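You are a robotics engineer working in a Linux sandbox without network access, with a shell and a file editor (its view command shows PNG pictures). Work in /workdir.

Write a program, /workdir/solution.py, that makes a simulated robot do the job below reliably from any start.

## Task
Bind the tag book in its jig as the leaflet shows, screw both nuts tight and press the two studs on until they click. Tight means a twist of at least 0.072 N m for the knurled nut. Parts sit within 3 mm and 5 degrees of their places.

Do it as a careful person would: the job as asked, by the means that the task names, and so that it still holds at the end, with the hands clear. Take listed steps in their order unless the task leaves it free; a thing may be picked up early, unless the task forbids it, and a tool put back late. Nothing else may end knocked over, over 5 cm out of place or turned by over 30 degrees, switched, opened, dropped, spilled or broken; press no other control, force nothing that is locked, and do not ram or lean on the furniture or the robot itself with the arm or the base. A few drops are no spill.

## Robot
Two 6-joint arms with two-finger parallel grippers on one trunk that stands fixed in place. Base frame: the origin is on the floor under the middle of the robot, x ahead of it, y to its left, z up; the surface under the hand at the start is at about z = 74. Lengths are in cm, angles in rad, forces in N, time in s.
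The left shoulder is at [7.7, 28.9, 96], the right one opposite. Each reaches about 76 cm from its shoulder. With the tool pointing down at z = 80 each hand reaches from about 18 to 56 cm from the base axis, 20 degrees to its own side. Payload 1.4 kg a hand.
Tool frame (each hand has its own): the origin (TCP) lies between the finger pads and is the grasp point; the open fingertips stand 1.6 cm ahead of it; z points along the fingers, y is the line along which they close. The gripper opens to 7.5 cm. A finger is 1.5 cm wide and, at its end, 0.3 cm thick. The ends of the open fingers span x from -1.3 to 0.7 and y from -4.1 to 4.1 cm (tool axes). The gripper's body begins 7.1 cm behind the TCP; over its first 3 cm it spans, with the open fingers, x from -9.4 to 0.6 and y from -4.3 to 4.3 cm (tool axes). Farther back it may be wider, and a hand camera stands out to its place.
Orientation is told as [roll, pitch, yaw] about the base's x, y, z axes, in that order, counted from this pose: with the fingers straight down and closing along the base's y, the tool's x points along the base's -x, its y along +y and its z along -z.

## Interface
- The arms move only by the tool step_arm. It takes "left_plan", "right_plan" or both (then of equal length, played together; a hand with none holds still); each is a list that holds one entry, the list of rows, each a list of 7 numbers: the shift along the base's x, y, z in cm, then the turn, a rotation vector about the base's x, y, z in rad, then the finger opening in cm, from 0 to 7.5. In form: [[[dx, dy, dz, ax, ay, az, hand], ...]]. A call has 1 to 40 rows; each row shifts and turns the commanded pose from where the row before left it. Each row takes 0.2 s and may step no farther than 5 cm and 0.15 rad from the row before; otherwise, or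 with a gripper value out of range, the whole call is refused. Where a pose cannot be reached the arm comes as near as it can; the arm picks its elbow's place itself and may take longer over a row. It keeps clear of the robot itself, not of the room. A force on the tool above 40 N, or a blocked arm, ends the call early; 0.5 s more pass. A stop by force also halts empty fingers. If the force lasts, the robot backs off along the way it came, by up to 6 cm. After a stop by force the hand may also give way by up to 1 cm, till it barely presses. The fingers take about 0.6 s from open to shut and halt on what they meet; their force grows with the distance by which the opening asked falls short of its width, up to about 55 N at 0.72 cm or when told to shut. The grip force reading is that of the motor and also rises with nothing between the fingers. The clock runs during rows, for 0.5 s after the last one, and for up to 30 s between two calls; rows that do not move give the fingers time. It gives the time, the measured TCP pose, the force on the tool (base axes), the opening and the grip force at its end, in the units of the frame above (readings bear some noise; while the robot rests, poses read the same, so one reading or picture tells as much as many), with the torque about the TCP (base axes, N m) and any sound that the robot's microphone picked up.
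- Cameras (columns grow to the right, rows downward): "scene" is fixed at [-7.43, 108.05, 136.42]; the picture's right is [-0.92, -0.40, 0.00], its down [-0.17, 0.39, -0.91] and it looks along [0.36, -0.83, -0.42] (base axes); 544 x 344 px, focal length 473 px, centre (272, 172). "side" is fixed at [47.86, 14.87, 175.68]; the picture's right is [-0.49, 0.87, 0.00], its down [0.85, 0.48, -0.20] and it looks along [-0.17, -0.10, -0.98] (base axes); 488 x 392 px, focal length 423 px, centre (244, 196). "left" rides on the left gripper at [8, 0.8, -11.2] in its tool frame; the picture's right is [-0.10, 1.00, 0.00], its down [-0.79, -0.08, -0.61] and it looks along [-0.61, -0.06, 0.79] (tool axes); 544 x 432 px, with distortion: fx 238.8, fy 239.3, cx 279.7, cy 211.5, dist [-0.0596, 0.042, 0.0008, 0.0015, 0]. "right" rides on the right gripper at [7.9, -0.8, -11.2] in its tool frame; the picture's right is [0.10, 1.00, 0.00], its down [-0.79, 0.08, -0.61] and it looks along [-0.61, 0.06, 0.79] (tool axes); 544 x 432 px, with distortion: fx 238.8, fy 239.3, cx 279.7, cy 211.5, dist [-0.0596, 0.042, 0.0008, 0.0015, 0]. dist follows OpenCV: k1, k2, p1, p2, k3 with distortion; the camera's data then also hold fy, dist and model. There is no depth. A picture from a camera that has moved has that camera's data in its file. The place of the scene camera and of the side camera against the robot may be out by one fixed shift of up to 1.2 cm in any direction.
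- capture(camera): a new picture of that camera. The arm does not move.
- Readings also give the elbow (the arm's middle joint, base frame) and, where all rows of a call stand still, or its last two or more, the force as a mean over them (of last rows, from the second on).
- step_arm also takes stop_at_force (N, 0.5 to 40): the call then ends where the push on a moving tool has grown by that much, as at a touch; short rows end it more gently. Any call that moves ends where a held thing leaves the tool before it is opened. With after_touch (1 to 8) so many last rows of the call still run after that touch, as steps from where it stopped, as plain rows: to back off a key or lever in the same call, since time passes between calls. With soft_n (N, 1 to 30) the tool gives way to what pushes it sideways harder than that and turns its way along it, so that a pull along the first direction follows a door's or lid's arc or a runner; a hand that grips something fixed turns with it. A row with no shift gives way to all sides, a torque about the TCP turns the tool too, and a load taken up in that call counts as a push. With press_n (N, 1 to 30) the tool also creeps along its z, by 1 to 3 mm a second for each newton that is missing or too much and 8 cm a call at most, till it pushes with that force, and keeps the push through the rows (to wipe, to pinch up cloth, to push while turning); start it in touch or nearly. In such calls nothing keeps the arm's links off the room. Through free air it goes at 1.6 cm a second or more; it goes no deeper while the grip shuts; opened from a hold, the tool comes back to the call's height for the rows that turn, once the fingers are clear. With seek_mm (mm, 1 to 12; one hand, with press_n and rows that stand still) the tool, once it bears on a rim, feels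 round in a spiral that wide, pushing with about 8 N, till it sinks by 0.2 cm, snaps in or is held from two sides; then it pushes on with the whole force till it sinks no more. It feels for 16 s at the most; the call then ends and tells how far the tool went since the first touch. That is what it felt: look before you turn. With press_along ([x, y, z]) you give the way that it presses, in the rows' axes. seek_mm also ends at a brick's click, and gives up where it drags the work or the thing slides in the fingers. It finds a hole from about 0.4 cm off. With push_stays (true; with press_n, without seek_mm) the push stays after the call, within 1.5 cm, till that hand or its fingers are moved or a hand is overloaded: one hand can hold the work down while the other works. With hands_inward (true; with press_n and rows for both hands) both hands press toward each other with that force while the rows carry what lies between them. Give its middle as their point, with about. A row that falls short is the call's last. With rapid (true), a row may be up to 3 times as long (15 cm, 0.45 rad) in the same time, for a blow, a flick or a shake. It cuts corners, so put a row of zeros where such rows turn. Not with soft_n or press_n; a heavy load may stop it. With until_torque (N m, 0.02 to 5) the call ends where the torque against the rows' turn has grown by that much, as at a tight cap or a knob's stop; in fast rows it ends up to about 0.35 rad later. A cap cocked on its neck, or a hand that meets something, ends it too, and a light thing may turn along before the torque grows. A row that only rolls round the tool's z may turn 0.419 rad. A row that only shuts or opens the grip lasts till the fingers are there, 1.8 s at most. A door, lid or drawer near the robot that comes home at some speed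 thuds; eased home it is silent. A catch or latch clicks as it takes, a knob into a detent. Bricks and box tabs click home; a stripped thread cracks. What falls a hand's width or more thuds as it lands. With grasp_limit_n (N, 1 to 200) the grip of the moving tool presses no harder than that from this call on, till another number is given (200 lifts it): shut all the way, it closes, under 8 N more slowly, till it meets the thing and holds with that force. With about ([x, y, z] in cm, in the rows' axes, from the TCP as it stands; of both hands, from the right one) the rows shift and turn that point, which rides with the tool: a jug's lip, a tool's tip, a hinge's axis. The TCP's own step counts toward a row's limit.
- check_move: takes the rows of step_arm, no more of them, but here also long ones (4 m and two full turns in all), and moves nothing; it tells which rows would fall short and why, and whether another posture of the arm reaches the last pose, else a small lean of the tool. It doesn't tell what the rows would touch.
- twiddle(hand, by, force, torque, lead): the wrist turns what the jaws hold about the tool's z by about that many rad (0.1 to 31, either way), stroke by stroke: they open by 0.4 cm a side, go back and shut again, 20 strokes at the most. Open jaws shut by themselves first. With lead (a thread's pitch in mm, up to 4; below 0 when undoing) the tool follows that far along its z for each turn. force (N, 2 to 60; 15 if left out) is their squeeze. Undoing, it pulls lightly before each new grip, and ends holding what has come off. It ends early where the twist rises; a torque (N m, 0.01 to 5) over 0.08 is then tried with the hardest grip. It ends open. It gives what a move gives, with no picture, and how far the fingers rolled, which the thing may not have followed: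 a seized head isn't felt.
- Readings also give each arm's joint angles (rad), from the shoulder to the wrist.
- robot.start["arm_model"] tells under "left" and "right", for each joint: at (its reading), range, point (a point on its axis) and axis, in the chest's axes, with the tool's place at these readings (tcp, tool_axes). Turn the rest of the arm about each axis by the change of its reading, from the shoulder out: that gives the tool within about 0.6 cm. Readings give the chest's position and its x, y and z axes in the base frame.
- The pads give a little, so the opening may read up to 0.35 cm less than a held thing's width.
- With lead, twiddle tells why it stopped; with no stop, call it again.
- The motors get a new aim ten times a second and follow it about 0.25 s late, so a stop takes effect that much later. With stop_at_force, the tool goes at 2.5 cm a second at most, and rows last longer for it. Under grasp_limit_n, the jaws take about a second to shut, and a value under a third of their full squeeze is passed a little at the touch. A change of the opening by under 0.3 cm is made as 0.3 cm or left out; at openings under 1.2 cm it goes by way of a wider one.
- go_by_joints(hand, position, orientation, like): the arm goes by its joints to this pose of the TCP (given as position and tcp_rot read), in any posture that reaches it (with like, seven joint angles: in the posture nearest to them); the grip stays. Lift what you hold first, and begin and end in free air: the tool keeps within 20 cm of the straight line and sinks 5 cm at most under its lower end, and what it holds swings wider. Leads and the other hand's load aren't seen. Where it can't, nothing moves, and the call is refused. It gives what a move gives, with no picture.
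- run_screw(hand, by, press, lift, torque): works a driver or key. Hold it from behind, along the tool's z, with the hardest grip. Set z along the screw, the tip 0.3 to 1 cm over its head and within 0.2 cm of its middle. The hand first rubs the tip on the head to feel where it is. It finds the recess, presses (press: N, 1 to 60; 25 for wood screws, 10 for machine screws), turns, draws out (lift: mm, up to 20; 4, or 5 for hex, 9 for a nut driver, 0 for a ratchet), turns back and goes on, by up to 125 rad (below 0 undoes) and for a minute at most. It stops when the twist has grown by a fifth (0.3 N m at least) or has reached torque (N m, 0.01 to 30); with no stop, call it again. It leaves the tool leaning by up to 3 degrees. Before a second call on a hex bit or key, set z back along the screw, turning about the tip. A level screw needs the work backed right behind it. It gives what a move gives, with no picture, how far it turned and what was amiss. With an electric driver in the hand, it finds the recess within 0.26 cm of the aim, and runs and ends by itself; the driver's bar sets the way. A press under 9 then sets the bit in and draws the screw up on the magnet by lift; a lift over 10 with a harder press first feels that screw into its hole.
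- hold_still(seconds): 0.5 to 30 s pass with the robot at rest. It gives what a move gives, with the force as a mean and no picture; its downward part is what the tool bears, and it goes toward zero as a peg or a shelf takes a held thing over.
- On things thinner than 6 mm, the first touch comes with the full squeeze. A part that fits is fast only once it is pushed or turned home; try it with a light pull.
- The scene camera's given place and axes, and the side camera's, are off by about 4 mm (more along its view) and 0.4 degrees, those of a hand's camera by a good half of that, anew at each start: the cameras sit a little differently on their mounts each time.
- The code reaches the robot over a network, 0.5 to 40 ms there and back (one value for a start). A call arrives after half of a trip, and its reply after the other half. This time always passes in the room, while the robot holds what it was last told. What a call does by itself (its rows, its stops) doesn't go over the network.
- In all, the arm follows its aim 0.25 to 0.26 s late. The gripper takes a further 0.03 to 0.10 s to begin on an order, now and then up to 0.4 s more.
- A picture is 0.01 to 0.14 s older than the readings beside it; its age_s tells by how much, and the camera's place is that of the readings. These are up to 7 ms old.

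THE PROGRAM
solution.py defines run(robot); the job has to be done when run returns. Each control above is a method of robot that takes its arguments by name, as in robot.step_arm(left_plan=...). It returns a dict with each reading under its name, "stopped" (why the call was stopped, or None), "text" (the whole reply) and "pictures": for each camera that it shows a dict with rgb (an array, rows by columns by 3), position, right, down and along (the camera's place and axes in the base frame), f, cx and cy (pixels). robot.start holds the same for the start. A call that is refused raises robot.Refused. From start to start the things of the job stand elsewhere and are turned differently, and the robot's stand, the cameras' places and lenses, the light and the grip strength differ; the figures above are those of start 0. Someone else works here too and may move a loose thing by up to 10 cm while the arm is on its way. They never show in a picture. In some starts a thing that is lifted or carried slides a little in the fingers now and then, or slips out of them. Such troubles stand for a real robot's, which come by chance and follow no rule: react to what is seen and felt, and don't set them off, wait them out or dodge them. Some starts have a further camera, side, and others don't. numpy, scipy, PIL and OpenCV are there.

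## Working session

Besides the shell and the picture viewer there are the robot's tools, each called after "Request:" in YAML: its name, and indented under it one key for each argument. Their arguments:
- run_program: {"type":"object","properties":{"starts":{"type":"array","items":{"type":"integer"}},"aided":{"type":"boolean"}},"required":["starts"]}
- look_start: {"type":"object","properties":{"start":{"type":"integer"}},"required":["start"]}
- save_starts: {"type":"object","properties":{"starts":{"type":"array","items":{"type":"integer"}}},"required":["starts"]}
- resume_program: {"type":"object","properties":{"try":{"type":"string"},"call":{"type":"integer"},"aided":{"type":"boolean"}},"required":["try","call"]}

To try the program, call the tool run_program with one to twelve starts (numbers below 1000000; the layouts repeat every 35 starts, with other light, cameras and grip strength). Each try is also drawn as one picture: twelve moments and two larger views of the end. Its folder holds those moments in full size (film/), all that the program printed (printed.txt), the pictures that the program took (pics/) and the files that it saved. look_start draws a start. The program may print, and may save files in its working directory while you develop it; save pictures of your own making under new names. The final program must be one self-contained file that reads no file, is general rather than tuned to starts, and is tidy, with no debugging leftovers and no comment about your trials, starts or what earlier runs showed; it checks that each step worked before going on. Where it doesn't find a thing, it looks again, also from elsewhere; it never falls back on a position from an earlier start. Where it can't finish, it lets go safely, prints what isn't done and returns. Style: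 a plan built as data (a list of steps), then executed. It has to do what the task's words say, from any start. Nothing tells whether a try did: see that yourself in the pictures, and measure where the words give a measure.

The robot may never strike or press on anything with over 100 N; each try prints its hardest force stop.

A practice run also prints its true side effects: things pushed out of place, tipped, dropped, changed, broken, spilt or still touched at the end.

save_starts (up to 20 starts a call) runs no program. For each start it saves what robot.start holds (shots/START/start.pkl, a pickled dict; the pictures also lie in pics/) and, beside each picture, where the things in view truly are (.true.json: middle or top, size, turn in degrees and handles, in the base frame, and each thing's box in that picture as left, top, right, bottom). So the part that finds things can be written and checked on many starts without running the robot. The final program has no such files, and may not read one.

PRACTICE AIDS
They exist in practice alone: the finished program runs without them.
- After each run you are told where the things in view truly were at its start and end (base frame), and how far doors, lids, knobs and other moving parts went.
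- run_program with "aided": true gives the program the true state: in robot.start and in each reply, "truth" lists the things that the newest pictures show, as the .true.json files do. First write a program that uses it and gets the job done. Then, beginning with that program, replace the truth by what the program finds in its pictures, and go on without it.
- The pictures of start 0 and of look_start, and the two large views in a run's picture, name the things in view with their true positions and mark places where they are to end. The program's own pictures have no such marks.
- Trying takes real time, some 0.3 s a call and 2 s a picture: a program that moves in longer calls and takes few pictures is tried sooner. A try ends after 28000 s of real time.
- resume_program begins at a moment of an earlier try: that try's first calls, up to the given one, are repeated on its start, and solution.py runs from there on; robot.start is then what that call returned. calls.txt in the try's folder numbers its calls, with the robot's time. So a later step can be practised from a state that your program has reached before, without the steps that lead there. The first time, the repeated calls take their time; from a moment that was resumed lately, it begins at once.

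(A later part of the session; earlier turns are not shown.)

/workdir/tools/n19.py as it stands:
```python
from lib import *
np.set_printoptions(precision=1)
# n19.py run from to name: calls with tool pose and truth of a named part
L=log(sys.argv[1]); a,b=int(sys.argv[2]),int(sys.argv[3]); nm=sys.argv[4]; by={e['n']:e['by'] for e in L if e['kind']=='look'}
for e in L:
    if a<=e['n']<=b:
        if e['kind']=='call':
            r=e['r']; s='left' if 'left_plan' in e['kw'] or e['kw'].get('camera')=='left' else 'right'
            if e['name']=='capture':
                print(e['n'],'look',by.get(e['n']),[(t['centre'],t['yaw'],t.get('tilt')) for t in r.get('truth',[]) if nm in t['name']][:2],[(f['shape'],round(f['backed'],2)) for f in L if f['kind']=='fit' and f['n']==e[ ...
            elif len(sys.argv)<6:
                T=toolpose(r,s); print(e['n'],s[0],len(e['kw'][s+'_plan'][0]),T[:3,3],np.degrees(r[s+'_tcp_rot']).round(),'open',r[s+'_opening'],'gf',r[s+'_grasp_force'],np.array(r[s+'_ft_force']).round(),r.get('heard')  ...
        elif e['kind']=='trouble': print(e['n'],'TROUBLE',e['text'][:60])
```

View /workdir/v/a.png

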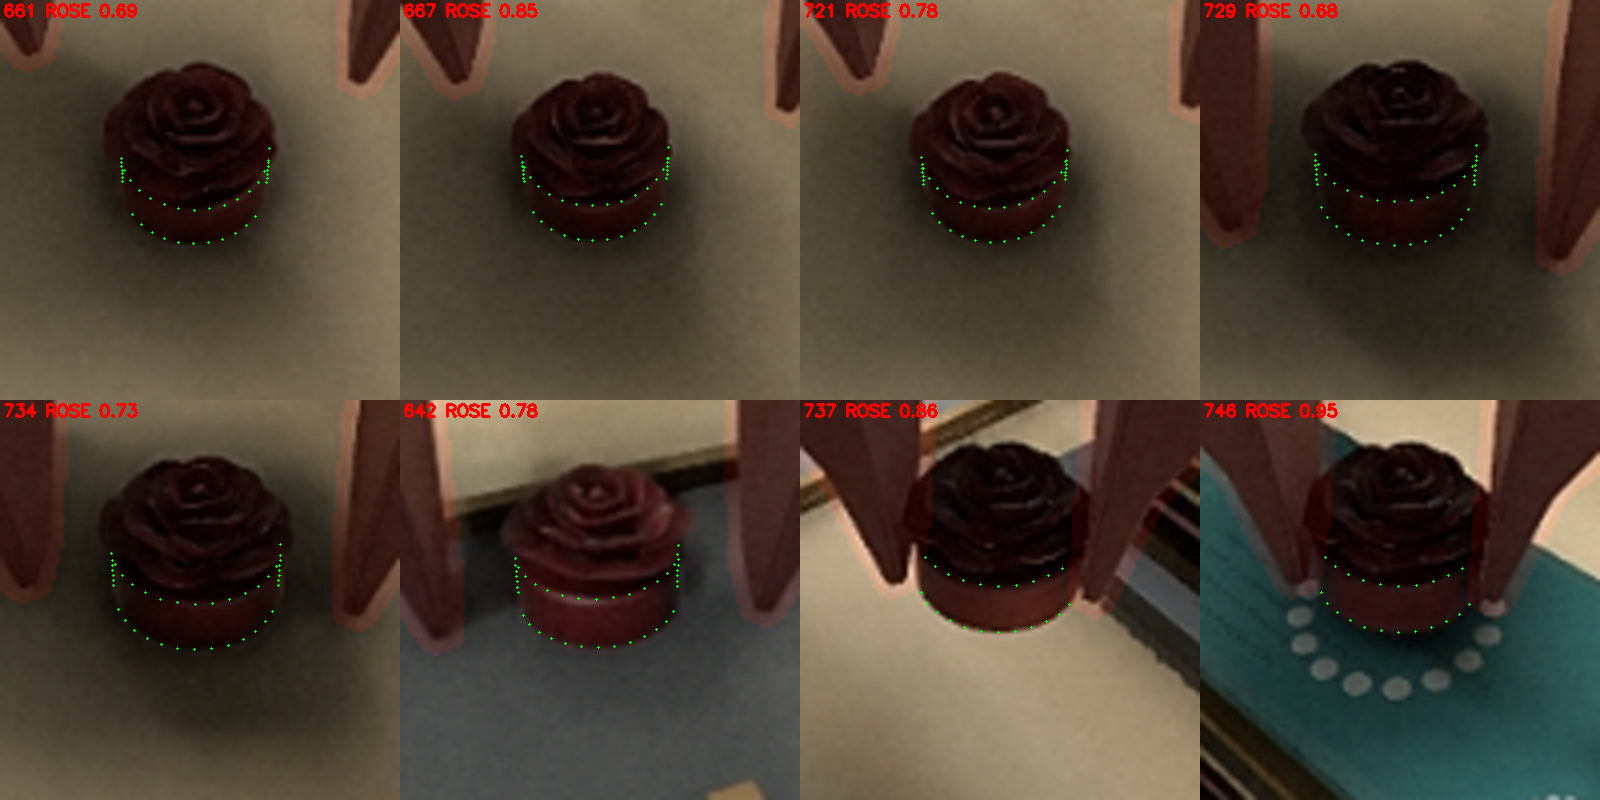

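```bash
cd /workdir/tools; python n19.py 034:124 488 513 nut | sed 's/np.float64//g' | cut -c1-175; echo; python n19.py 034:39 78 110 spacer | sed 's/np.float64//g' | cut -c1-175
```

```text
488 look inspect [([53.8, 16.3, 80.9], -115.0, 0), ([59.0, -7.8, 75.3], -93.0, 0)] [('JIG', (0.97)), ('NUT', (0.94)), ('NUT', (0.94)), ('NUT', (0.94))]
489 l 12 [40.2 36.9 96.1] [ -1. -10.  -0.] open 7.46 gf 0.1 [8. 1. 2.]  
490 look survey [([53.8, 16.3, 80.9], -115.0, 0), ([59.0, -7.8, 75.3], -93.0, 0)] []
491 l 11 [50.2 36.8 95.9] [ -0. -10.   0.] open 7.46 gf 0.0 [-12.  -1.  -5.]  
492 look survey [([53.8, 16.3, 80.9], -115.0, 0), ([59.0, -7.8, 75.3], -93.0, 0)] []
493 l 13 [40.2 10.9 96. ] [-0. -9. -0.] open 7.46 gf 0.0 [ 9. -3.  2.]  
494 look survey [([53.8, 16.3, 80.9], -115.0, 0), ([59.0, -7.8, 75.3], -93.0, 0)] [('NUT', (0.98)), ('NUT', (0.52))]
495 l 15 [28.2 41.8 95. ] [-1.  1.  0.] open 7.46 gf 0.1 [6. 0. 1.]  
496 l 1 [28.2 41.7 95. ] [-1.  0.  0.] open 7.46 gf 0.0 [2. 1. 1.]  
497 r 18 [59.1 -7.2 85.6] [ -4. -26.  28.] open 3.37 gf 0.1 [-14.  -7.  -1.]  
498 r 8 [58.9 -7.2 79.2] [ -4. -24.  28.] open 3.37 gf 0.1 [-7. -3.  2.]  
499 look approach [([53.8, 16.3, 80.9], -115.0, 0), ([59.0, -7.8, 75.3], -93.0, 0)] [('NUT', (0.92))]
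500 r 5 [59.2 -7.7 77.1] [ -3. -25.  28.] open 3.37 gf 0.1 [1. 1. 4.]  
501 r 6 [59.1 -7.6 76.7] [ -3. -25.  28.] open 3.37 gf 0.1 [-7. -3.  2.]  
502 r 6 [59.2 -7.5 76.7] [ -3. -25.  27.] open 3.37 gf 0.1 [-6. -3.  3.]  
503 r 6 [59.1 -7.5 76.5] [ -3. -25.  28.] open 3.37 gf 0.1 [-2. -1.  3.]  
504 r 9 [59.1 -7.5 76.4] [ -3. -25.  28.] open 3.37 gf 0.0 [2. 1. 6.]  
505 look gauge [([53.8, 16.3, 80.9], -115.0, 0), ([59.0, -7.8, 75.3], -93.0, 0)] [('NUT', (0.67))]
506 r 1 [59.2 -7.5 76.5] [ -3. -25.  28.] open 3.37 gf 0.0 [-7. -2. -1.]  
507 r 6 [59.1 -7.5 76.7] [ -3. -25.  28.] open 3.37 gf 0.1 [11.  6. -3.]  
508 r 6 [58.8 -7.6 76.6] [ -3. -24.  28.] open 3.37 gf 0.0 [ 7.  4. -3.]  
509 r 6 [58.6 -7.7 76.6] [ -3. -23.  28.] open 3.37 gf 0.0 [ 0.  1. -4.]  
510 r 6 [58.6 -7.8 76.7] [ -3. -23.  27.] open 3.37 gf 0.1 [ 2.  2. -2.]  
511 r 6 [58.6 -7.8 76.7] [ -3. -24.  27.] open 3.37 gf 0.1 [-4. -2. -2.]  
512 look take_hold [([53.8, 16.3, 80.9], -115.0, 0), ([59.0, -7.8, 75.3], -93.0, 0)] [('NUT', (0.43))]
512 TROUBLE the nut is not between the fingers
513 l 1 [28.2 41.7 95. ] [-1.  1.  0.] open 7.46 gf 0.0 [-1. -0. -1.]  

78 l 6 [57.6  6.7 82.1] [ 2. 25. 94.] open 5.52 gf 55.0 [2. 0. 3.]  
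79 l 6 [57.6  6.6 82.1] [ 2. 25. 94.] open 5.52 gf 55.1 [-3.  0.  2.]  
80 l 8 [57.6  6.7 82. ] [ 3. 25. 94.] open 5.52 gf 53.8 [-4.  2.  4.]  
81 l 9 [57.6  6.7 82. ] [ 3. 25. 94.] open 5.52 gf 55.1 [-6.  2.  3.]  
82 l 9 [57.6  6.6 82. ] [ 3. 25. 94.] open 5.52 gf 54.6 [-4.  0.  4.]  
83 l 9 [57.6  6.7 82. ] [ 3. 25. 94.] open 5.52 gf 54.9 [ 1. -0.  5.]  
84 l 9 [57.6  6.7 82. ] [ 3. 25. 94.] open 5.52 gf 54.8 [-3.  1.  4.]  
85 l 9 [57.6  6.7 82. ] [ 4. 25. 94.] open 5.52 gf 54.6 [-2.  1.  5.]  
86 l 9 [57.6  6.7 82. ] [ 4. 25. 95.] open 5.52 gf 55.2 [-5.  0.  4.]  
87 l 9 [57.6  6.9 81. ] [ 4. 25. 95.] open 5.52 gf 54.8 [-5.  0.  1.]  
88 l 10 [57.4  6.6 77.8] [ 4. 24. 94.] open 5.52 gf 54.7 [-1.  0.  3.]  
89 l 1 [57.6  6.8 77.9] [ 4. 24. 94.] open 5.52 gf 54.9 [-10.   2.  -1.]  
90 l 2 [57.5  6.8 77.9] [ 4. 24. 94.] open 7.13 gf 0.1 [ 3. -1. -1.]  
91 l 7 [56.9  6.8 84.6] [ 4. 24. 95.] open 7.13 gf 0.1 [-1.  1. -3.]  
92 look inspect [([55.7, 36.1, 75.0], -93.0, 0), ([57.0, 6.4, 76.2], 90.0, 0)] [('JIG', (0.96)), ('SPACER', (0.82)), ('SPACER', (0.82)), ('SPACER', (0.85))]
92 TROUBLE the spacer bar does not sit where it should
93 l 1 [57.   6.8 84.7] [ 4. 24. 95.] open 7.13 gf 0.1 [-4.  1. -1.]  
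94 l 2 [57.   6.8 84.7] [ 4. 24. 95.] open 7.13 gf 0.0 [-1.  1. -1.]  
95 r 1 [ 30.  -31.9  95.4] [ 0.  0. -3.] open 7.11 gf 0.0 [-0. -1.  1.]  
96 r 2 [ 30.  -31.9  95.4] [ 0.  0. -3.] open 7.11 gf 0.1 [0. 0. 0.]  
97 look inspect [([55.7, 36.1, 75.0], -93.0, 0), ([57.0, 6.4, 76.2], 90.0, 0)] [('JIG', (0.97)), ('SPACER', (0.89)), ('SPACER', (0.93)), ('SPACER', (0.89))]
98 l 3 [57.4  6.7 85.4] [ 2. 25. 95.] open 7.13 gf 0.0 [10. -1. -1.]  
99 l 8 [57.9  6.9 80.3] [ 3. 25. 94.] open 7.13 gf 0.2 [-4.  0.  2.]  
100 l 4 [57.4  6.9 78.6] [ 4. 24. 95.] open 7.13 gf 0.0 [-5. -0.  3.]  
101 l 6 [57.6  6.9 78.4] [ 3. 25. 94.] open 7.13 gf 0.1 [ 2. -1.  2.]  
102 l 6 [57.7  6.9 78.6] [ 3. 25. 94.] open 7.13 gf 0.0 [ 6. -2. -4.]  
103 l 6 [57.5  6.8 77.9] [ 4. 25. 95.] open 7.13 gf 0.1 [-7.  2.  2.]  
104 look take_hold [([55.7, 36.1, 75.0], -93.0, 0), ([57.0, 6.4, 76.2], 90.0, 0)] [('SPACER', (0.71))]
105 l 3 [57.5  6.8 77.9] [ 4. 25. 95.] open 5.47 gf 54.9 [-14.   2.   2.]  
106 l 3 [57.6  6.8 78. ] [ 4. 25. 95.] open 5.47 gf 55.2 [ 1. -1. -3.]  
107 l 1 [57.5  6.8 78. ] [ 4. 25. 95.] open 5.47 gf 54.7 [10. -2.  0.]  
108 l 2 [57.5  6.8 78. ] [ 4. 25. 95.] open 7.08 gf 0.0 [ 0. -0. -0.]  
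109 l 7 [57.4  6.6 85.4] [ 3. 25. 95.] open 7.08 gf 0.1 [ 0.  1. -3.]  
110 look inspect [([55.7, 36.1, 75.0], -93.0, 0), ([57.0, 6.4, 76.2], 90.0, 0)] [('JIG', (0.96)), ('SPACER', (0.92)), ('SPACER', (0.88)), ('SPACER', (0.88))]
```

```bash
cd /workdir && wc -l src/*.py exp/dev.py && cat build.sh && cat src/00_head.py src/10_geometry.py src/20_shapes.py src/25_kinds.py
```

```text
    8 src/00_head.py
   72 src/10_geometry.py
  172 src/20_shapes.py
   64 src/25_kinds.py
  225 src/30_picture.py
  241 src/40_arm.py
   38 src/45_grasps.py
  274 src/50_hand.py
  468 src/60_job.py
   73 exp/dev.py
 1635 total
#!/bin/bash
# usage: build.sh [python lines]  -> dev build
cd /workdir; (cat src/[0-6]*.py exp/dev.py; for l in "$@"; do echo "$l"; done) > solution.py; python3 -m py_compile solution.py && wc -l solution.py
"""Bind the tag book."""
from functools import partial
from itertools import takewhile

import cv2
import numpy as np
from scipy.optimize import least_squares
from scipy.spatial.transform import Rotation


# ---------------------------------------------------------------- geometry

X, Y, Z = np.eye(3)
DOWN = np.diag([-1.0, 1.0, -1.0])       # tool axes with the fingers straight down


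def rotation(vector):
    return cv2.Rodrigues(np.asarray(vector, float).reshape(3, 1))[0]


def rotation_vector(matrix):
    return Rotation.from_matrix(matrix).as_rotvec()


def frame(origin=(0, 0, 0), axes=np.eye(3)):
    pose = np.eye(4)
    pose[:3, :3], pose[:3, 3] = axes, origin
    return pose


def upright(origin, yaw=0.0):
    return frame(origin, rotation(yaw * Z))


def inverse(pose):
    return frame(-pose[:3, :3].T @ pose[:3, 3], pose[:3, :3].T)


def carry(pose, points):
    return np.asarray(points, float) @ pose[:3, :3].T + pose[:3, 3]


def nudge(twist):
    """The small motion for a twist (shift, then rotation vector)."""
    return frame(twist[:3], rotation(twist[3:]))


def twist_of(pose):
    return np.r_[pose[:3, 3], rotation_vector(pose[:3, :3])]


def shifted(pose, by):
    return frame(pose[:3, 3] + by, pose[:3, :3])


def difference(goal, pose):
    """Shift and turn, in the common outer axes, that take pose to goal."""
    return np.r_[goal[:3, 3] - pose[:3, 3], rotation_vector(goal[:3, :3] @ pose[:3, :3].T)]


def between(first, second, share):
    step = share * difference(second, first)
    return frame(first[:3, 3] + step[:3], rotation(step[3:]) @ first[:3, :3])


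def yaw_of(pose):
    return np.arctan2(pose[1, 0] - pose[0, 1], pose[0, 0] + pose[1, 1])


def lean_of(pose):
    return np.arccos(np.clip(pose[2, 2], -1, 1))


def unit(vectors):
    return vectors / (np.linalg.norm(vectors, axis=-1, keepdims=True) + 1e-12)


def attitude(yaw, tilt):
    """Tool axes: tilted about the closing line (positive raises the camera), then turned about the vertical."""
    return rotation(yaw * Z) @ rotation(tilt * Y) @ DOWN


# ---------------------------------------------------------------- shapes
# An edge is sampled as rows of (point, direction).

def line(start, end, spacing=0.25):
    start, end = np.array(start, float), np.array(end, float)
    length = np.linalg.norm(end - start)
    margin = min(0.2, length / 3) / length
    shares = np.linspace(margin, 1 - margin, max(2, int(length / spacing)))[:, None]
    return np.hstack([start + shares * (end - start), 0 * shares + unit(end - start)])


def oval(x, y, z, half_x, half_y=None, count=24):
    half_y = half_y or half_x
    angle = (np.arange(count) + 0.5) * 2 * np.pi / count
    along = unit(np.c_[-half_x * np.sin(angle), half_y * np.cos(angle), 0 * angle])
    return np.c_[x + half_x * np.cos(angle), y + half_y * np.sin(angle), z + 0 * angle, along]


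class Prism:
    """An upright convex solid; its corners run anticlockwise."""

    def __init__(self, corners, foot, top, show=("top", "foot")):
        self.corners, self.foot, self.top, self.show = np.array(corners, float), foot, top, show
        ahead = np.roll(self.corners, -1, axis=0)
        outward = unit((ahead - self.corners)[:, ::-1] * [1, -1])
        self.normals = np.vstack([np.c_[outward, np.zeros(len(outward))], Z, -Z])
        self.levels = np.r_[(outward * self.corners).sum(1), top, -foot]
        sides = [line([*a, top], [*b, top]) for a, b in zip(self.corners, ahead) if show]
        self.rim = np.vstack(sides) if sides else np.zeros((0, 6))

    def hides(self, points, eye, margin):
        """Which points the solid, grown by margin, hides from the eye."""
        room = self.levels + margin - self.normals @ eye
        rate = (points - eye) @ self.normals.T
        with np.errstate(divide="ignore", invalid="ignore"):
            share = room / rate
        enter = np.where(rate < 0, share, 0).max(1)
        leave = np.where(rate >= 0, share, 1).min(1)
        return enter < np.minimum(leave, 1)

    def edges(self, eye, focal):
        """The edges that face the eye and stand apart from each other in its picture."""
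        sight = eye - self.rim[:, :3]
        distance = np.linalg.norm(sight, axis=1)
        outward = np.cross(self.rim[:, 3:], Z)
        side_px = (self.top - self.foot) * focal * (sight * outward).sum(1) / distance ** 2
        found = [self.rim[(side_px < 0.4) | (side_px > 2.5)]] if "top" in self.show else []
        if "foot" in self.show:
            found.append(self.rim[side_px > 2.5] - [0, 0, self.top - self.foot, 0, 0, 0])
        return found


class Drum(Prism):
    """An upright cylinder; its brim is the near half of its top edge."""

    def __init__(self, x, y, radius, foot, top, show=("top", "foot", "flanks")):
        super().__init__(oval(x, y, 0, radius, count=16)[:, :2], foot, top, ())
        self.middle, self.radius, self.show = np.array([x, y]), radius, show
        self.rim = oval(x, y, top, radius, count=32)

    def edges(self, eye, focal):
        found = super().edges(eye, focal)
        towards = eye[:2] - self.middle
        if "brim" in self.show:
            found.append(self.rim[(self.rim[:, :2] - self.middle) @ towards > 0])
        away = np.linalg.norm(towards)
        if "flanks" in self.show and away > 0.25 * abs(eye[2] - self.top) + self.radius:
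            for angle in np.arctan2(towards[1], towards[0]) + np.arccos(self.radius / away) * np.array([1, -1]):
                x, y = self.middle + self.radius * np.array([np.cos(angle), np.sin(angle)])
                found.append(line([x, y, self.foot], [x, y, self.top], 0.15))
        return found


class Dome:
    """The cap of a ball on the upright axis."""

    def __init__(self, radius, foot, top):
        self.foot, self.ball = foot, (radius ** 2 + (top - foot) ** 2) / (2 * (top - foot))
        self.middle, self.rim = (top - self.ball) * Z, oval(0, 0, foot, radius, count=32)

    def hides(self, points, eye, margin):
        sight = unit(eye - points)
        along = np.maximum(0, ((self.middle - points) * sight).sum(1))
        nearest = points + along[:, None] * sight
        return (np.linalg.norm(nearest - self.middle, axis=1) < self.ball + margin / 6) & (nearest[:, 2] > self.foot)

    def edges(self, eye, focal):
        sight, share = unit(eye - self.middle), self.ball / np.linalg.norm(eye - self.middle)
        across = unit(np.cross(Z, sight))
        axes = np.array([across, np.cross(sight, across), sight])
        ring = oval(0, 0, share * self.ball, self.ball * np.sqrt(1 - share ** 2), count=40)
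        ring = np.hstack([self.middle + ring[:, :3] @ axes, ring[:, 3:] @ axes])
        return [self.rim, ring[ring[:, 2] > self.foot]]


def block(x0, x1, y0, y1, foot, top, show=("top", "foot")):
    return Prism([(x0, y0), (x1, y0), (x1, y1), (x0, y1)], foot, top, show)


class Shape:
    """Solids and flat marks that move as one."""

    def __init__(self, solids, marks=()):
        self.solids, self.marks = list(solids), list(marks)
        self.middle = solids[0].rim[:, :3].mean(0)

    def hides(self, points, eye, margin):
        return np.any([solid.hides(points, eye, margin) for solid in self.solids], axis=0)

    def edges(self, eye, focal):
        found = np.vstack([edge for solid in self.solids for edge in solid.edges(eye, focal)] + self.marks)
        return found[~self.hides(found[:, :3], eye, -0.03)]


# Frames: the jig's origin is on its plate midway between the posts; that of a page or bar is on its underside
# midway between the holes; y points from the tag's tip to its holes. Round parts have it in the middle of the foot.
TABLE, TRAY, PLATE = 74.0, 74.6, 75.4
POST_X, POST_TOP, THREAD = 1.9, 5.7, 0.9
BACK, SHEET, BAR, WIDTH = 0.4, 0.3, 0.8, 5.6
MIDDLE_PIN, TIP_PIN, PIN_TOP = -5.0, -9.2, 0.9
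TAG = [(-2.8, 0.9), (-2.8, -10.3), (-1.6, -11.5), (1.6, -11.5), (2.8, -10.3), (2.8, 0.9)]


def holes(z):
    return [oval(x, 0, z, 0.27, count=12) for x in (-POST_X, POST_X)]


def button(z):
    return Drum(0, -9.1, 1.1, z, z + 0.74, ("top",))


JIG = Shape([block(-4.6, 4.6, -13.5, 2.9, -1.04, 0),
             block(2.85, 3.4, -8.8, -0.8, 0, 0.32, ("top",)), block(-3.4, -2.85, -8.8, -0.8, 0, 0.32, ("top",)),
             block(-1.4, 1.4, 0.95, 1.52, 0, 0.32, ("top",)), block(-1.4, 1.4, -12.12, -11.55, 0, 0.32, ("top",)),
             Prism(TAG, 0, BACK, ()), button(BACK)]
            + [Drum(x, 0, 0.23, BACK, POST_TOP - 0.15, ("flanks",)) for x in (-POST_X, POST_X)],
            [oval(0, -5.0, BACK, 2.0, 1.3, 40)])
PAGE = Shape([Prism(TAG, 0, SHEET), button(SHEET)], holes(SHEET))
COVER = Shape([Prism(TAG, 0, SHEET)] + [Drum(0, y, 0.24, SHEET, 0.8, ("flanks",)) for y in (MIDDLE_PIN, TIP_PIN)],
              holes(SHEET) + [oval(x, TIP_PIN, SHEET, 0.66, count=16) for x in (-1.5, 1.5)]
              + [oval(1.53 * np.cos(a), MIDDLE_PIN + 1.53 * np.sin(a), SHEET, 0.2, count=6)
                 for a in np.arange(16) * np.pi / 8])
SPACER = Shape([block(-2.8, 2.8, -0.7, 0.7, 0, BAR)], holes(BAR))
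NUT = Shape([Drum(0, 0, 0.75, 0, 1.14, ("foot", "flanks")), Dome(0.75, 1.14, 1.53)])
ROSE = Shape([Drum(0, 0, 1.26, 0, 0.92, ("brim", "foot", "flanks"))])
JEWEL = Shape([Drum(0, 0, 0.9, 0, 0.81, ("foot", "flanks")), Dome(0.745, 0.81, 1.45)])

# A finger's outline in the tool frame, y counted outward from its pad: down its back, over its tip, up its slant.
FINGER = np.array([(0.64, 1.80, -3.74), (0.65, 1.13, -2.17), (0.63, 0.74, -1.21), (0.62, 0.53, 0.08),
                   (0.63, 0.25, 1.53), (0.54, 0.02, 1.55), (-0.39, 0.01, 1.52), (-0.64, 0.01, 1.38),
                   (-1.68, 0.00, 0.16), (-2.59, 0.06, -0.83), (-4.12, 0.17, -2.53)])
FINGER_ROOT = np.array([(0.65, 3.0, -6.0), (0.65, 3.0, -7.3), (0.65, 0.0, -7.3), (-7.0, 0.0, -5.6)])
GRIPPER_BODY = np.array([(0.7, -9.0, -6.3), (0.7, 9.0, -6.3), (-9.0, 9.0, -7.0), (-9.0, -9.0, -7.0),
                         (-4.0, -9.0, -14.0), (-4.0, 9.0, -14.0)])


def finger_points(points, opening, side):
    return (points + [0, opening / 2, 0]) * [1, side, 1]


class Fingers:
    """The outline of both fingers as the hand's own camera sees it."""

    def __init__(self, opening):
        chains = [finger_points(FINGER, opening, side) for side in (-1, 1)]
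        self.outline = np.vstack([line(a, b, 0.15) for chain in chains for a, b in zip(chain, chain[1:])])
        self.middle = np.zeros(3)

    def edges(self, eye, focal):
        return self.outline


# ---------------------------------------------------------------- kinds of thing

CELL = 0.25                             # of the plan views in which things are looked for


def tints(rgb):
    """Redness, blueness and brightness, on scales that a change of light only shifts."""
    logs = np.log(np.maximum(rgb, 0) + 8.0)
    return np.stack([logs[..., 0] - logs[..., 1], logs[..., 2] - logs[..., 1], logs.mean(-1)], -1)


def disc(radius, y=0.0):
    return oval(0, y, 0, radius)[:, :2]


class Kind:
    """A kind of thing. Its face is an outline seen from above, less a gap. Its tint, counted from the table's,
    lies in three ranges. sure is the share of its edges that a picture must back."""

    def __init__(self, name, shape, ranges, height, width, outline=None, gap=None, sure=0.76):
        self.name, self.shape, self.height, self.width, self.sure = name, shape, height, width, sure
        self.tint, self.leeway = np.mean(ranges, axis=1), np.ptp(ranges, axis=1) / 2
        self.round = outline is None
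        self.outline, self.gap = disc(width / 2) if self.round else np.array(outline), gap
        self.middle = np.r_[(self.outline.min(0) + self.outline.max(0)) / 2, 0]
        self.radius = np.linalg.norm(self.outline - self.middle[:2], axis=1).max()
        cells = np.argwhere(self.stencil(0)[0])
        self.face = np.c_[(cells - cells.max(0) / 2 - cells.min(0) / 2) * CELL + self.middle[:2], [height] * len(cells)]

    def likeness(self, tint):
        """From 0 to 1, for the tints of single pixels."""
        return np.exp(-0.5 * (((tint - self.tint) / np.hypot(0.04, 0.65 * self.leeway)) ** 2).sum(-1))

    def stencil(self, yaw):
        """The cells of a plan view that the face covers, and those of a band round it."""
        half = int(self.radius / CELL) + 5
        face = np.zeros((2 * half + 1, 2 * half + 1), np.uint8)
        for corners, value in ((self.outline, 1), (self.gap, 0)):
            if corners is not None:
                cells = (corners - self.middle[:2]) @ rotation(yaw * Z)[:2, :2].T / CELL + half
                cv2.fillPoly(face, [np.round(16 * cells[:, ::-1]).astype(np.int32)], value, shift=4)
        narrow, wide = (cv2.getStructuringElement(cv2.MORPH_ELLIPSE, (size, size)) for size in (3, 9))
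        band = cv2.dilate(face, wide) - cv2.dilate(face, narrow)
        return cv2.erode(face, narrow).astype(np.float32), band.astype(np.float32)


def page(name, *ranges):
    return Kind(name, PAGE, ranges, SHEET, WIDTH, TAG, disc(1.1, -9.1))


BINDING_JIG = Kind("jig", JIG, [(-0.24, -0.03), (0.1, 0.32), (-1.0, -0.1)], 0, 9.2, JIG.solids[0].corners,
                   np.array(TAG), sure=0.5)
SPACER_BAR = Kind("spacer bar", SPACER, [(-0.02, 0.34), (-0.17, 0.26), (-2.1, -0.3)], BAR, WIDTH,
                  SPACER.solids[0].corners, sure=0.7)
PINK_PAGE = page("pink page", (0.13, 0.34), (0.16, 0.32), (-0.7, 0.45))
CREAM_PAGE = page("cream page", (-0.08, 0.03), (0.01, 0.1), (-0.6, 0.55))
GOLD_PAGE = page("gold page", (0.04, 0.2), (-0.5, -0.22), (-1.0, 0.3))
FRONT_COVER = Kind("front cover", COVER, [(-0.88, -0.45), (0.08, 0.28), (-1.3, 0.1)], SHEET, WIDTH, TAG, sure=0.6)
KNURLED_NUT = Kind("nut", NUT, [(0.0, 0.24), (-0.65, -0.14), (-1.5, 0.25)], 1.14, 1.5, sure=0.7)
ROSE_STUD = Kind("rose stud", ROSE, [(0.45, 0.98), (0.04, 0.34), (-2.1, -0.5)], 0.92, 2.8, sure=0.45)
JEWEL_STUD = Kind("jewel stud", JEWEL, [(-0.45, -0.05), (0.35, 0.85), (-1.8, -0.05)], 1.1, 1.8, sure=0.45)
PARTS = [SPACER_BAR, PINK_PAGE, CREAM_PAGE, GOLD_PAGE, FRONT_COVER, KNURLED_NUT, ROSE_STUD, JEWEL_STUD]
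```

```bash
cd /workdir && cat src/30_picture.py
```

```text
# ---------------------------------------------------------------- pictures

SURE, POSSIBLE = 0.7, 0.45      # shares of an outline that a picture must back
EDGE_NOISE = 0.6        # px; covers the errors that neighbouring samples share
WIDE, NARROW = (6, 5, 4, 3, 2.5, 2, 1.5, 1.5), (2.5, 2, 2, 1.5, 1.5)       # px searched for edges, round by round


def varied(pose, middle, twist):
    """A pose in the camera's frame, turned about its middle and moved along the line of sight to that."""
    moved = pose @ frame(middle) @ nudge(twist) @ frame(-middle)
    sight, there = unit(carry(pose, middle)), carry(moved, middle)
    return shifted(moved, sight * (sight @ there) - there)


class Fit:
    """A shape's pose, with the share and the number of its edge points that the picture backs."""

    def __init__(self, pose, information=np.zeros((6, 6)), backed=0.0, count=0):
        self.pose, self.information, self.backed, self.count = pose, information, backed, count


class Picture:
    """One picture of a hand camera."""

    def __init__(self, data, camera=np.eye(4)):
        self.rgb, self.camera, self.table_tint = data["rgb"].astype(np.float32), camera, None
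        self.height, self.width = self.rgb.shape[:2]
        self.focal = np.array([data["f"], data.get("fy", data["f"])])
        self.centre = np.array([data["cx"], data["cy"]]) - 0.5
        self.distortion = np.array(data.get("dist", np.zeros(5)), float)
        self.blind = np.zeros(self.rgb.shape[:2], np.uint8)
        smooth = cv2.GaussianBlur(self.rgb, (0, 0), 0.9)
        self.slopes = cv2.Sobel(smooth, -1, 1, 0) / 8, cv2.Sobel(smooth, -1, 0, 1) / 8

    def project(self, points):
        depth = np.maximum(points[..., 2], 0.5)
        x, y = points[..., 0] / depth, points[..., 1] / depth
        k1, k2, p1, p2, k3 = self.distortion
        r = np.minimum(x * x + y * y, 3.0)
        gain = 1 + r * (k1 + r * (k2 + r * k3))
        return self.centre + self.focal * np.stack([x * gain + 2 * p1 * x * y + p2 * (r + 2 * x * x),
                                                    y * gain + p1 * (r + 2 * y * y) + 2 * p2 * x * y], -1)

    def sample(self, pixels):
        pixels = pixels.astype(np.float32)
        return cv2.remap(self.rgb, pixels[..., 0], pixels[..., 1], cv2.INTER_CUBIC, borderMode=cv2.BORDER_REPLICATE)

    def blank_gripper(self, mount, opening):
        """Mark the pixels that the hand's own fingers and body cover."""
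        finger = np.vstack([FINGER[4:], FINGER[:4]])
        for points in [GRIPPER_BODY] + [finger_points(part, opening, side) for side in (-1, 1)
                                        for part in (finger[[0, 1, 2, 3, 4, 9, 10]],
                                                     np.vstack([FINGER[[1, 2, 8, 10]], FINGER_ROOT]))]:
            pixels = self.project(carry(inverse(mount), points))
            cv2.fillConvexPoly(self.blind, cv2.convexHull(np.round(pixels).astype(np.int32)), 1)
        self.blind = cv2.dilate(self.blind, cv2.getStructuringElement(cv2.MORPH_ELLIPSE, (7, 7)))

    def shows(self, pixels, border=4):
        column, row = np.moveaxis(np.round(pixels).astype(int), -1, 0)
        inside = (column >= border) & (column < self.width - border) & (row >= border) & (row < self.height - border)
        return inside & (self.blind[row * inside, column * inside] == 0)

    def outline(self, shape, pose, others=()):
        """The shape's visible edge points, their pixels and the normals of the edges there."""
        edges = shape.edges(inverse(pose)[:3, 3], self.focal[0])
        points = carry(pose, edges[:, :3])
        pixels = self.project(points)
        seen = self.shows(pixels) & (points[:, 2] > 2)
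        for other, its_pose in others:
            back = inverse(its_pose)
            seen &= ~other.hides(carry(back, points), back[:3, 3], 0.12)
        along = self.project(points + 0.01 * edges[:, 3:] @ pose[:3, :3].T) - pixels
        return edges[seen, :3], pixels[seen], unit(along[seen])[:, ::-1] * [1, -1]

    def align(self, shape, pose, others, reach):
        """Slide the outline over the picture; gives the pose at which it lies on the strongest edges."""
        points, pixels, normals = self.outline(shape, pose, others)
        if len(points) < 12:
            return pose
        every = max(1, len(points) // 150)
        pixels, normals = pixels[::every], normals[::every]
        shifts = np.mgrid[-reach:reach + 1, -reach:reach + 1].reshape(2, -1).T
        column, row = np.moveaxis(np.round(pixels).astype(int) + shifts[:, None], -1, 0)
        column, row = np.clip(column, 0, self.width - 1), np.clip(row, 0, self.height - 1)
        across = self.slopes[0][row, column] * normals[:, :1] + self.slopes[1][row, column] * normals[:, 1:]
        strength = np.sqrt((across ** 2).sum(-1))
        scores = (strength / (strength + 6) * (1 - self.blind[row, column])).mean(1)
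        scores *= 1 - 0.08 * (shifts ** 2).sum(1) / reach ** 2
        depth = carry(pose, points)[:, 2].mean()
        return shifted(pose, np.r_[shifts[scores.argmax()] * depth / self.focal, 0])

    def edge_offsets(self, pixels, normals, reach):
        """How far along each normal the nearest clear edge lies, and whether there is one."""
        steps = np.arange(-reach - 1, reach + 1.01, 0.5)
        track = pixels[:, None] + steps[:, None] * normals[:, None]
        aside = 0.7 * normals[:, None, ::-1] * [1, -1]
        profile = (self.sample(track) + self.sample(track + aside) + self.sample(track - aside)) / 3
        slope = np.linalg.norm(profile[:, 2:] - profile[:, :-2], axis=2)
        before, here, after = slope[:, :-2], slope[:, 1:-1], slope[:, 2:]
        steps = steps[2:-2]
        worth = (here >= before) * (here >= after) * here / (here + 12) * np.exp(-0.5 * (steps / reach) ** 2)
        best = np.arange(len(pixels)), worth.argmax(1)
        fine = 0.25 * (before[best] - after[best]) / np.minimum(before[best] - 2 * here[best] + after[best], -1e-6)
        return steps[best[1]] + np.clip(fine, -0.5, 0.5), (worth[best] > 0) & (here[best] > 6)

    def refine(self, shape, pose, guess, spread, others, reaches):
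        """Draw a pose, in the camera's frame, onto the picture's edges."""
        prior = np.diag(1 / np.square(spread))
        result = Fit(pose)
        for reach in reaches:
            points, pixels, normals = self.outline(shape, pose, others)
            if len(points) < 12:
                return Fit(pose)
            offsets, clear = self.edge_offsets(pixels, normals, reach)
            rates = np.stack([((self.project(carry(pose @ nudge(1e-4 * axis), points)) - pixels) * normals).sum(1)
                              for axis in np.eye(6)], 1) / 1e-4
            astray, step = twist_of(inverse(guess) @ pose), np.zeros(6)
            for scale in (reach / 2, reach / 4, reach / 5):
                weights = clear / (1 + ((offsets - rates @ step) / scale) ** 2) ** 2 / EDGE_NOISE ** 2
                information = rates.T @ (weights[:, None] * rates)
                step = np.linalg.solve(information + prior, rates.T @ (weights * offsets) - prior @ astray)
            pose = pose @ nudge(step)
            good = clear & (np.abs(offsets - rates @ step) < 0.6)
            result = Fit(pose, information, good.mean(), int(good.sum()))
        return result

    def fit(self, shape, expected, spread, reach, others=(), tries=12):
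        """Find a shape within reach pixels of its expected pose, from up to so many first guesses.
        spread: how far the pose may be out, along and about its own axes. others: (shape, pose) of what may hide it."""
        back = inverse(self.camera)
        guess, others = back @ expected, [(other, back @ pose) for other, pose in others]
        best, dice = Fit(guess), np.random.default_rng(1)
        for count in range(tries):
            if count == 0:
                start, reaches = self.align(shape, guess, others, reach), WIDE if reach > 8 else NARROW
            elif count == 1:
                start, reaches = guess, NARROW
            elif count % 2:
                aside = np.r_[2.5 * unit(dice.normal(size=2)) * carry(best.pose, shape.middle)[2] / self.focal, 0]
                start, reaches = shifted(best.pose, aside), NARROW
            else:
                start = varied(best.pose if count % 4 else guess, shape.middle, dice.normal(size=6) * spread * 0.6)
                start, reaches = self.align(shape, start, others, min(reach, 5) if count % 4 else reach), WIDE[2:]
            fit = self.refine(shape, start, guess, spread, others, reaches)
            best = fit if fit.backed > best.backed + 0.02 else best
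            if best.backed > 0.93:
                break
        best.pose = self.camera @ best.pose
        return best

    def refit(self, shape, expected, others):
        """Fit a shape that should be close to its expected pose; in doubt, look farther and longer."""
        fit = self.fit(shape, expected, [0.5] * 3 + [0.02] * 3, 8, others)
        if fit.backed > SURE:
            return fit
        again = self.fit(shape, expected, [1.4] * 3 + [0.03] * 3, 18, others, tries=48)
        return again if again.backed > fit.backed else fit

    def tints_at(self, points):
        """The tints at a grid of points, and which of them the picture shows."""
        seen = carry(inverse(self.camera), points)
        pixels = self.project(seen)
        return tints(self.sample(pixels)), self.shows(pixels) & (seen[..., 2] > 3)

    def plan_view(self, area, height):
        """A level grid over an area (least and greatest x and y), with its tints and which of them show."""
        x, y = np.mgrid[area[0]:area[1]:CELL, area[2]:area[3]:CELL]
        points = np.stack([x, y, 0 * x + height], -1)
        return (points, *self.tints_at(points))

    def common_tint(self, area):
        """The tint of the well-lit table."""
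        _, found, shown = self.plan_view(area, TABLE)
        found = found[shown]
        return np.median(found[found[:, 2] > np.median(found[:, 2])], axis=0)

    def resembles(self, kind, pose, others=()):
        """Whether enough shows of the face of a thing at this pose, and it has the tint of its kind."""
        face = carry(pose, kind.face)
        found, shown = (row[0] for row in self.tints_at(face[None]))
        for other, its_pose in others:
            back = inverse(its_pose)
            shown &= ~other.hides(carry(back, face), carry(back, self.camera[:3, 3]), 0)
        if shown.mean() < 0.3:
            return False
        return (np.abs(np.median(found[shown], axis=0) - self.table_tint - kind.tint) < kind.leeway).all()

    def candidates(self, kind, area, level):
        """Poses at which a face of the kind's size and tint stands out from what is round it, the best first."""
        points, found, shown = self.plan_view(area, level + kind.height)
        shown = shown.astype(np.float32)
        alike = (kind.likeness(found - self.table_tint) * shown).astype(np.float32)
        best, best_yaw = np.zeros(shown.shape), np.zeros(shown.shape)
        for yaw in [0] if kind.round else np.arange(0, np.pi, 0.8 / kind.radius):
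            face, band = kind.stencil(yaw)
            face_sum, face_shown, band_sum, band_shown = (
                cv2.filter2D(image, -1, stencil / stencil.sum(), borderType=cv2.BORDER_CONSTANT)
                for stencil in (face, band) for image in (alike, shown))
            score = face_sum / np.maximum(face_shown, 0.7) - band_sum / np.maximum(band_shown, 0.3)
            best_yaw, best = np.where(score > best, yaw, best_yaw), np.maximum(score, best)
        for _ in range(5):
            cell = np.unravel_index(best.argmax(), best.shape)
            if best[cell] < 0.15:
                return
            yield upright(points[cell] - kind.height * Z, best_yaw[cell])
            best[np.linalg.norm(points - points[cell], axis=-1) < max(2.5, 0.7 * kind.radius)] = 0

    def fit_loose(self, kind, expected, reach, others=(), tries=12):
        """Fit a thing that lies somewhere near its expected pose; backed is 0 if it has the wrong tint."""
        spread = [1.5, 1.5, 0.3, 0.003, 0.003, 0.003] if kind.round else [1.5, 1.5, 1, 0.05, 0.05, 0.12]
        fit = self.fit(kind.shape, expected, spread, reach, others, tries)
        fit.backed *= self.resembles(kind, fit.pose, others)
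        return fit

    def search(self, kind, area, level, others=()):
        """The fits of all things of a kind that stand in an area at about this level, the best first."""
        fits = []
        for middle in self.candidates(kind, area, level):
            ends = (0,) if kind.round or kind is SPACER_BAR else (0, np.pi)
            poses = [middle @ upright((0, 0, 0), end) @ frame(-kind.middle) for end in ends]
            fits += [max((self.fit_loose(kind, pose, 9, others, 7) for pose in poses), key=lambda fit: fit.backed)
                     ] if self.resembles(kind, poses[0], others) else []
        return sorted((fit for fit in fits if fit.backed > kind.sure), key=lambda fit: -fit.backed)
```

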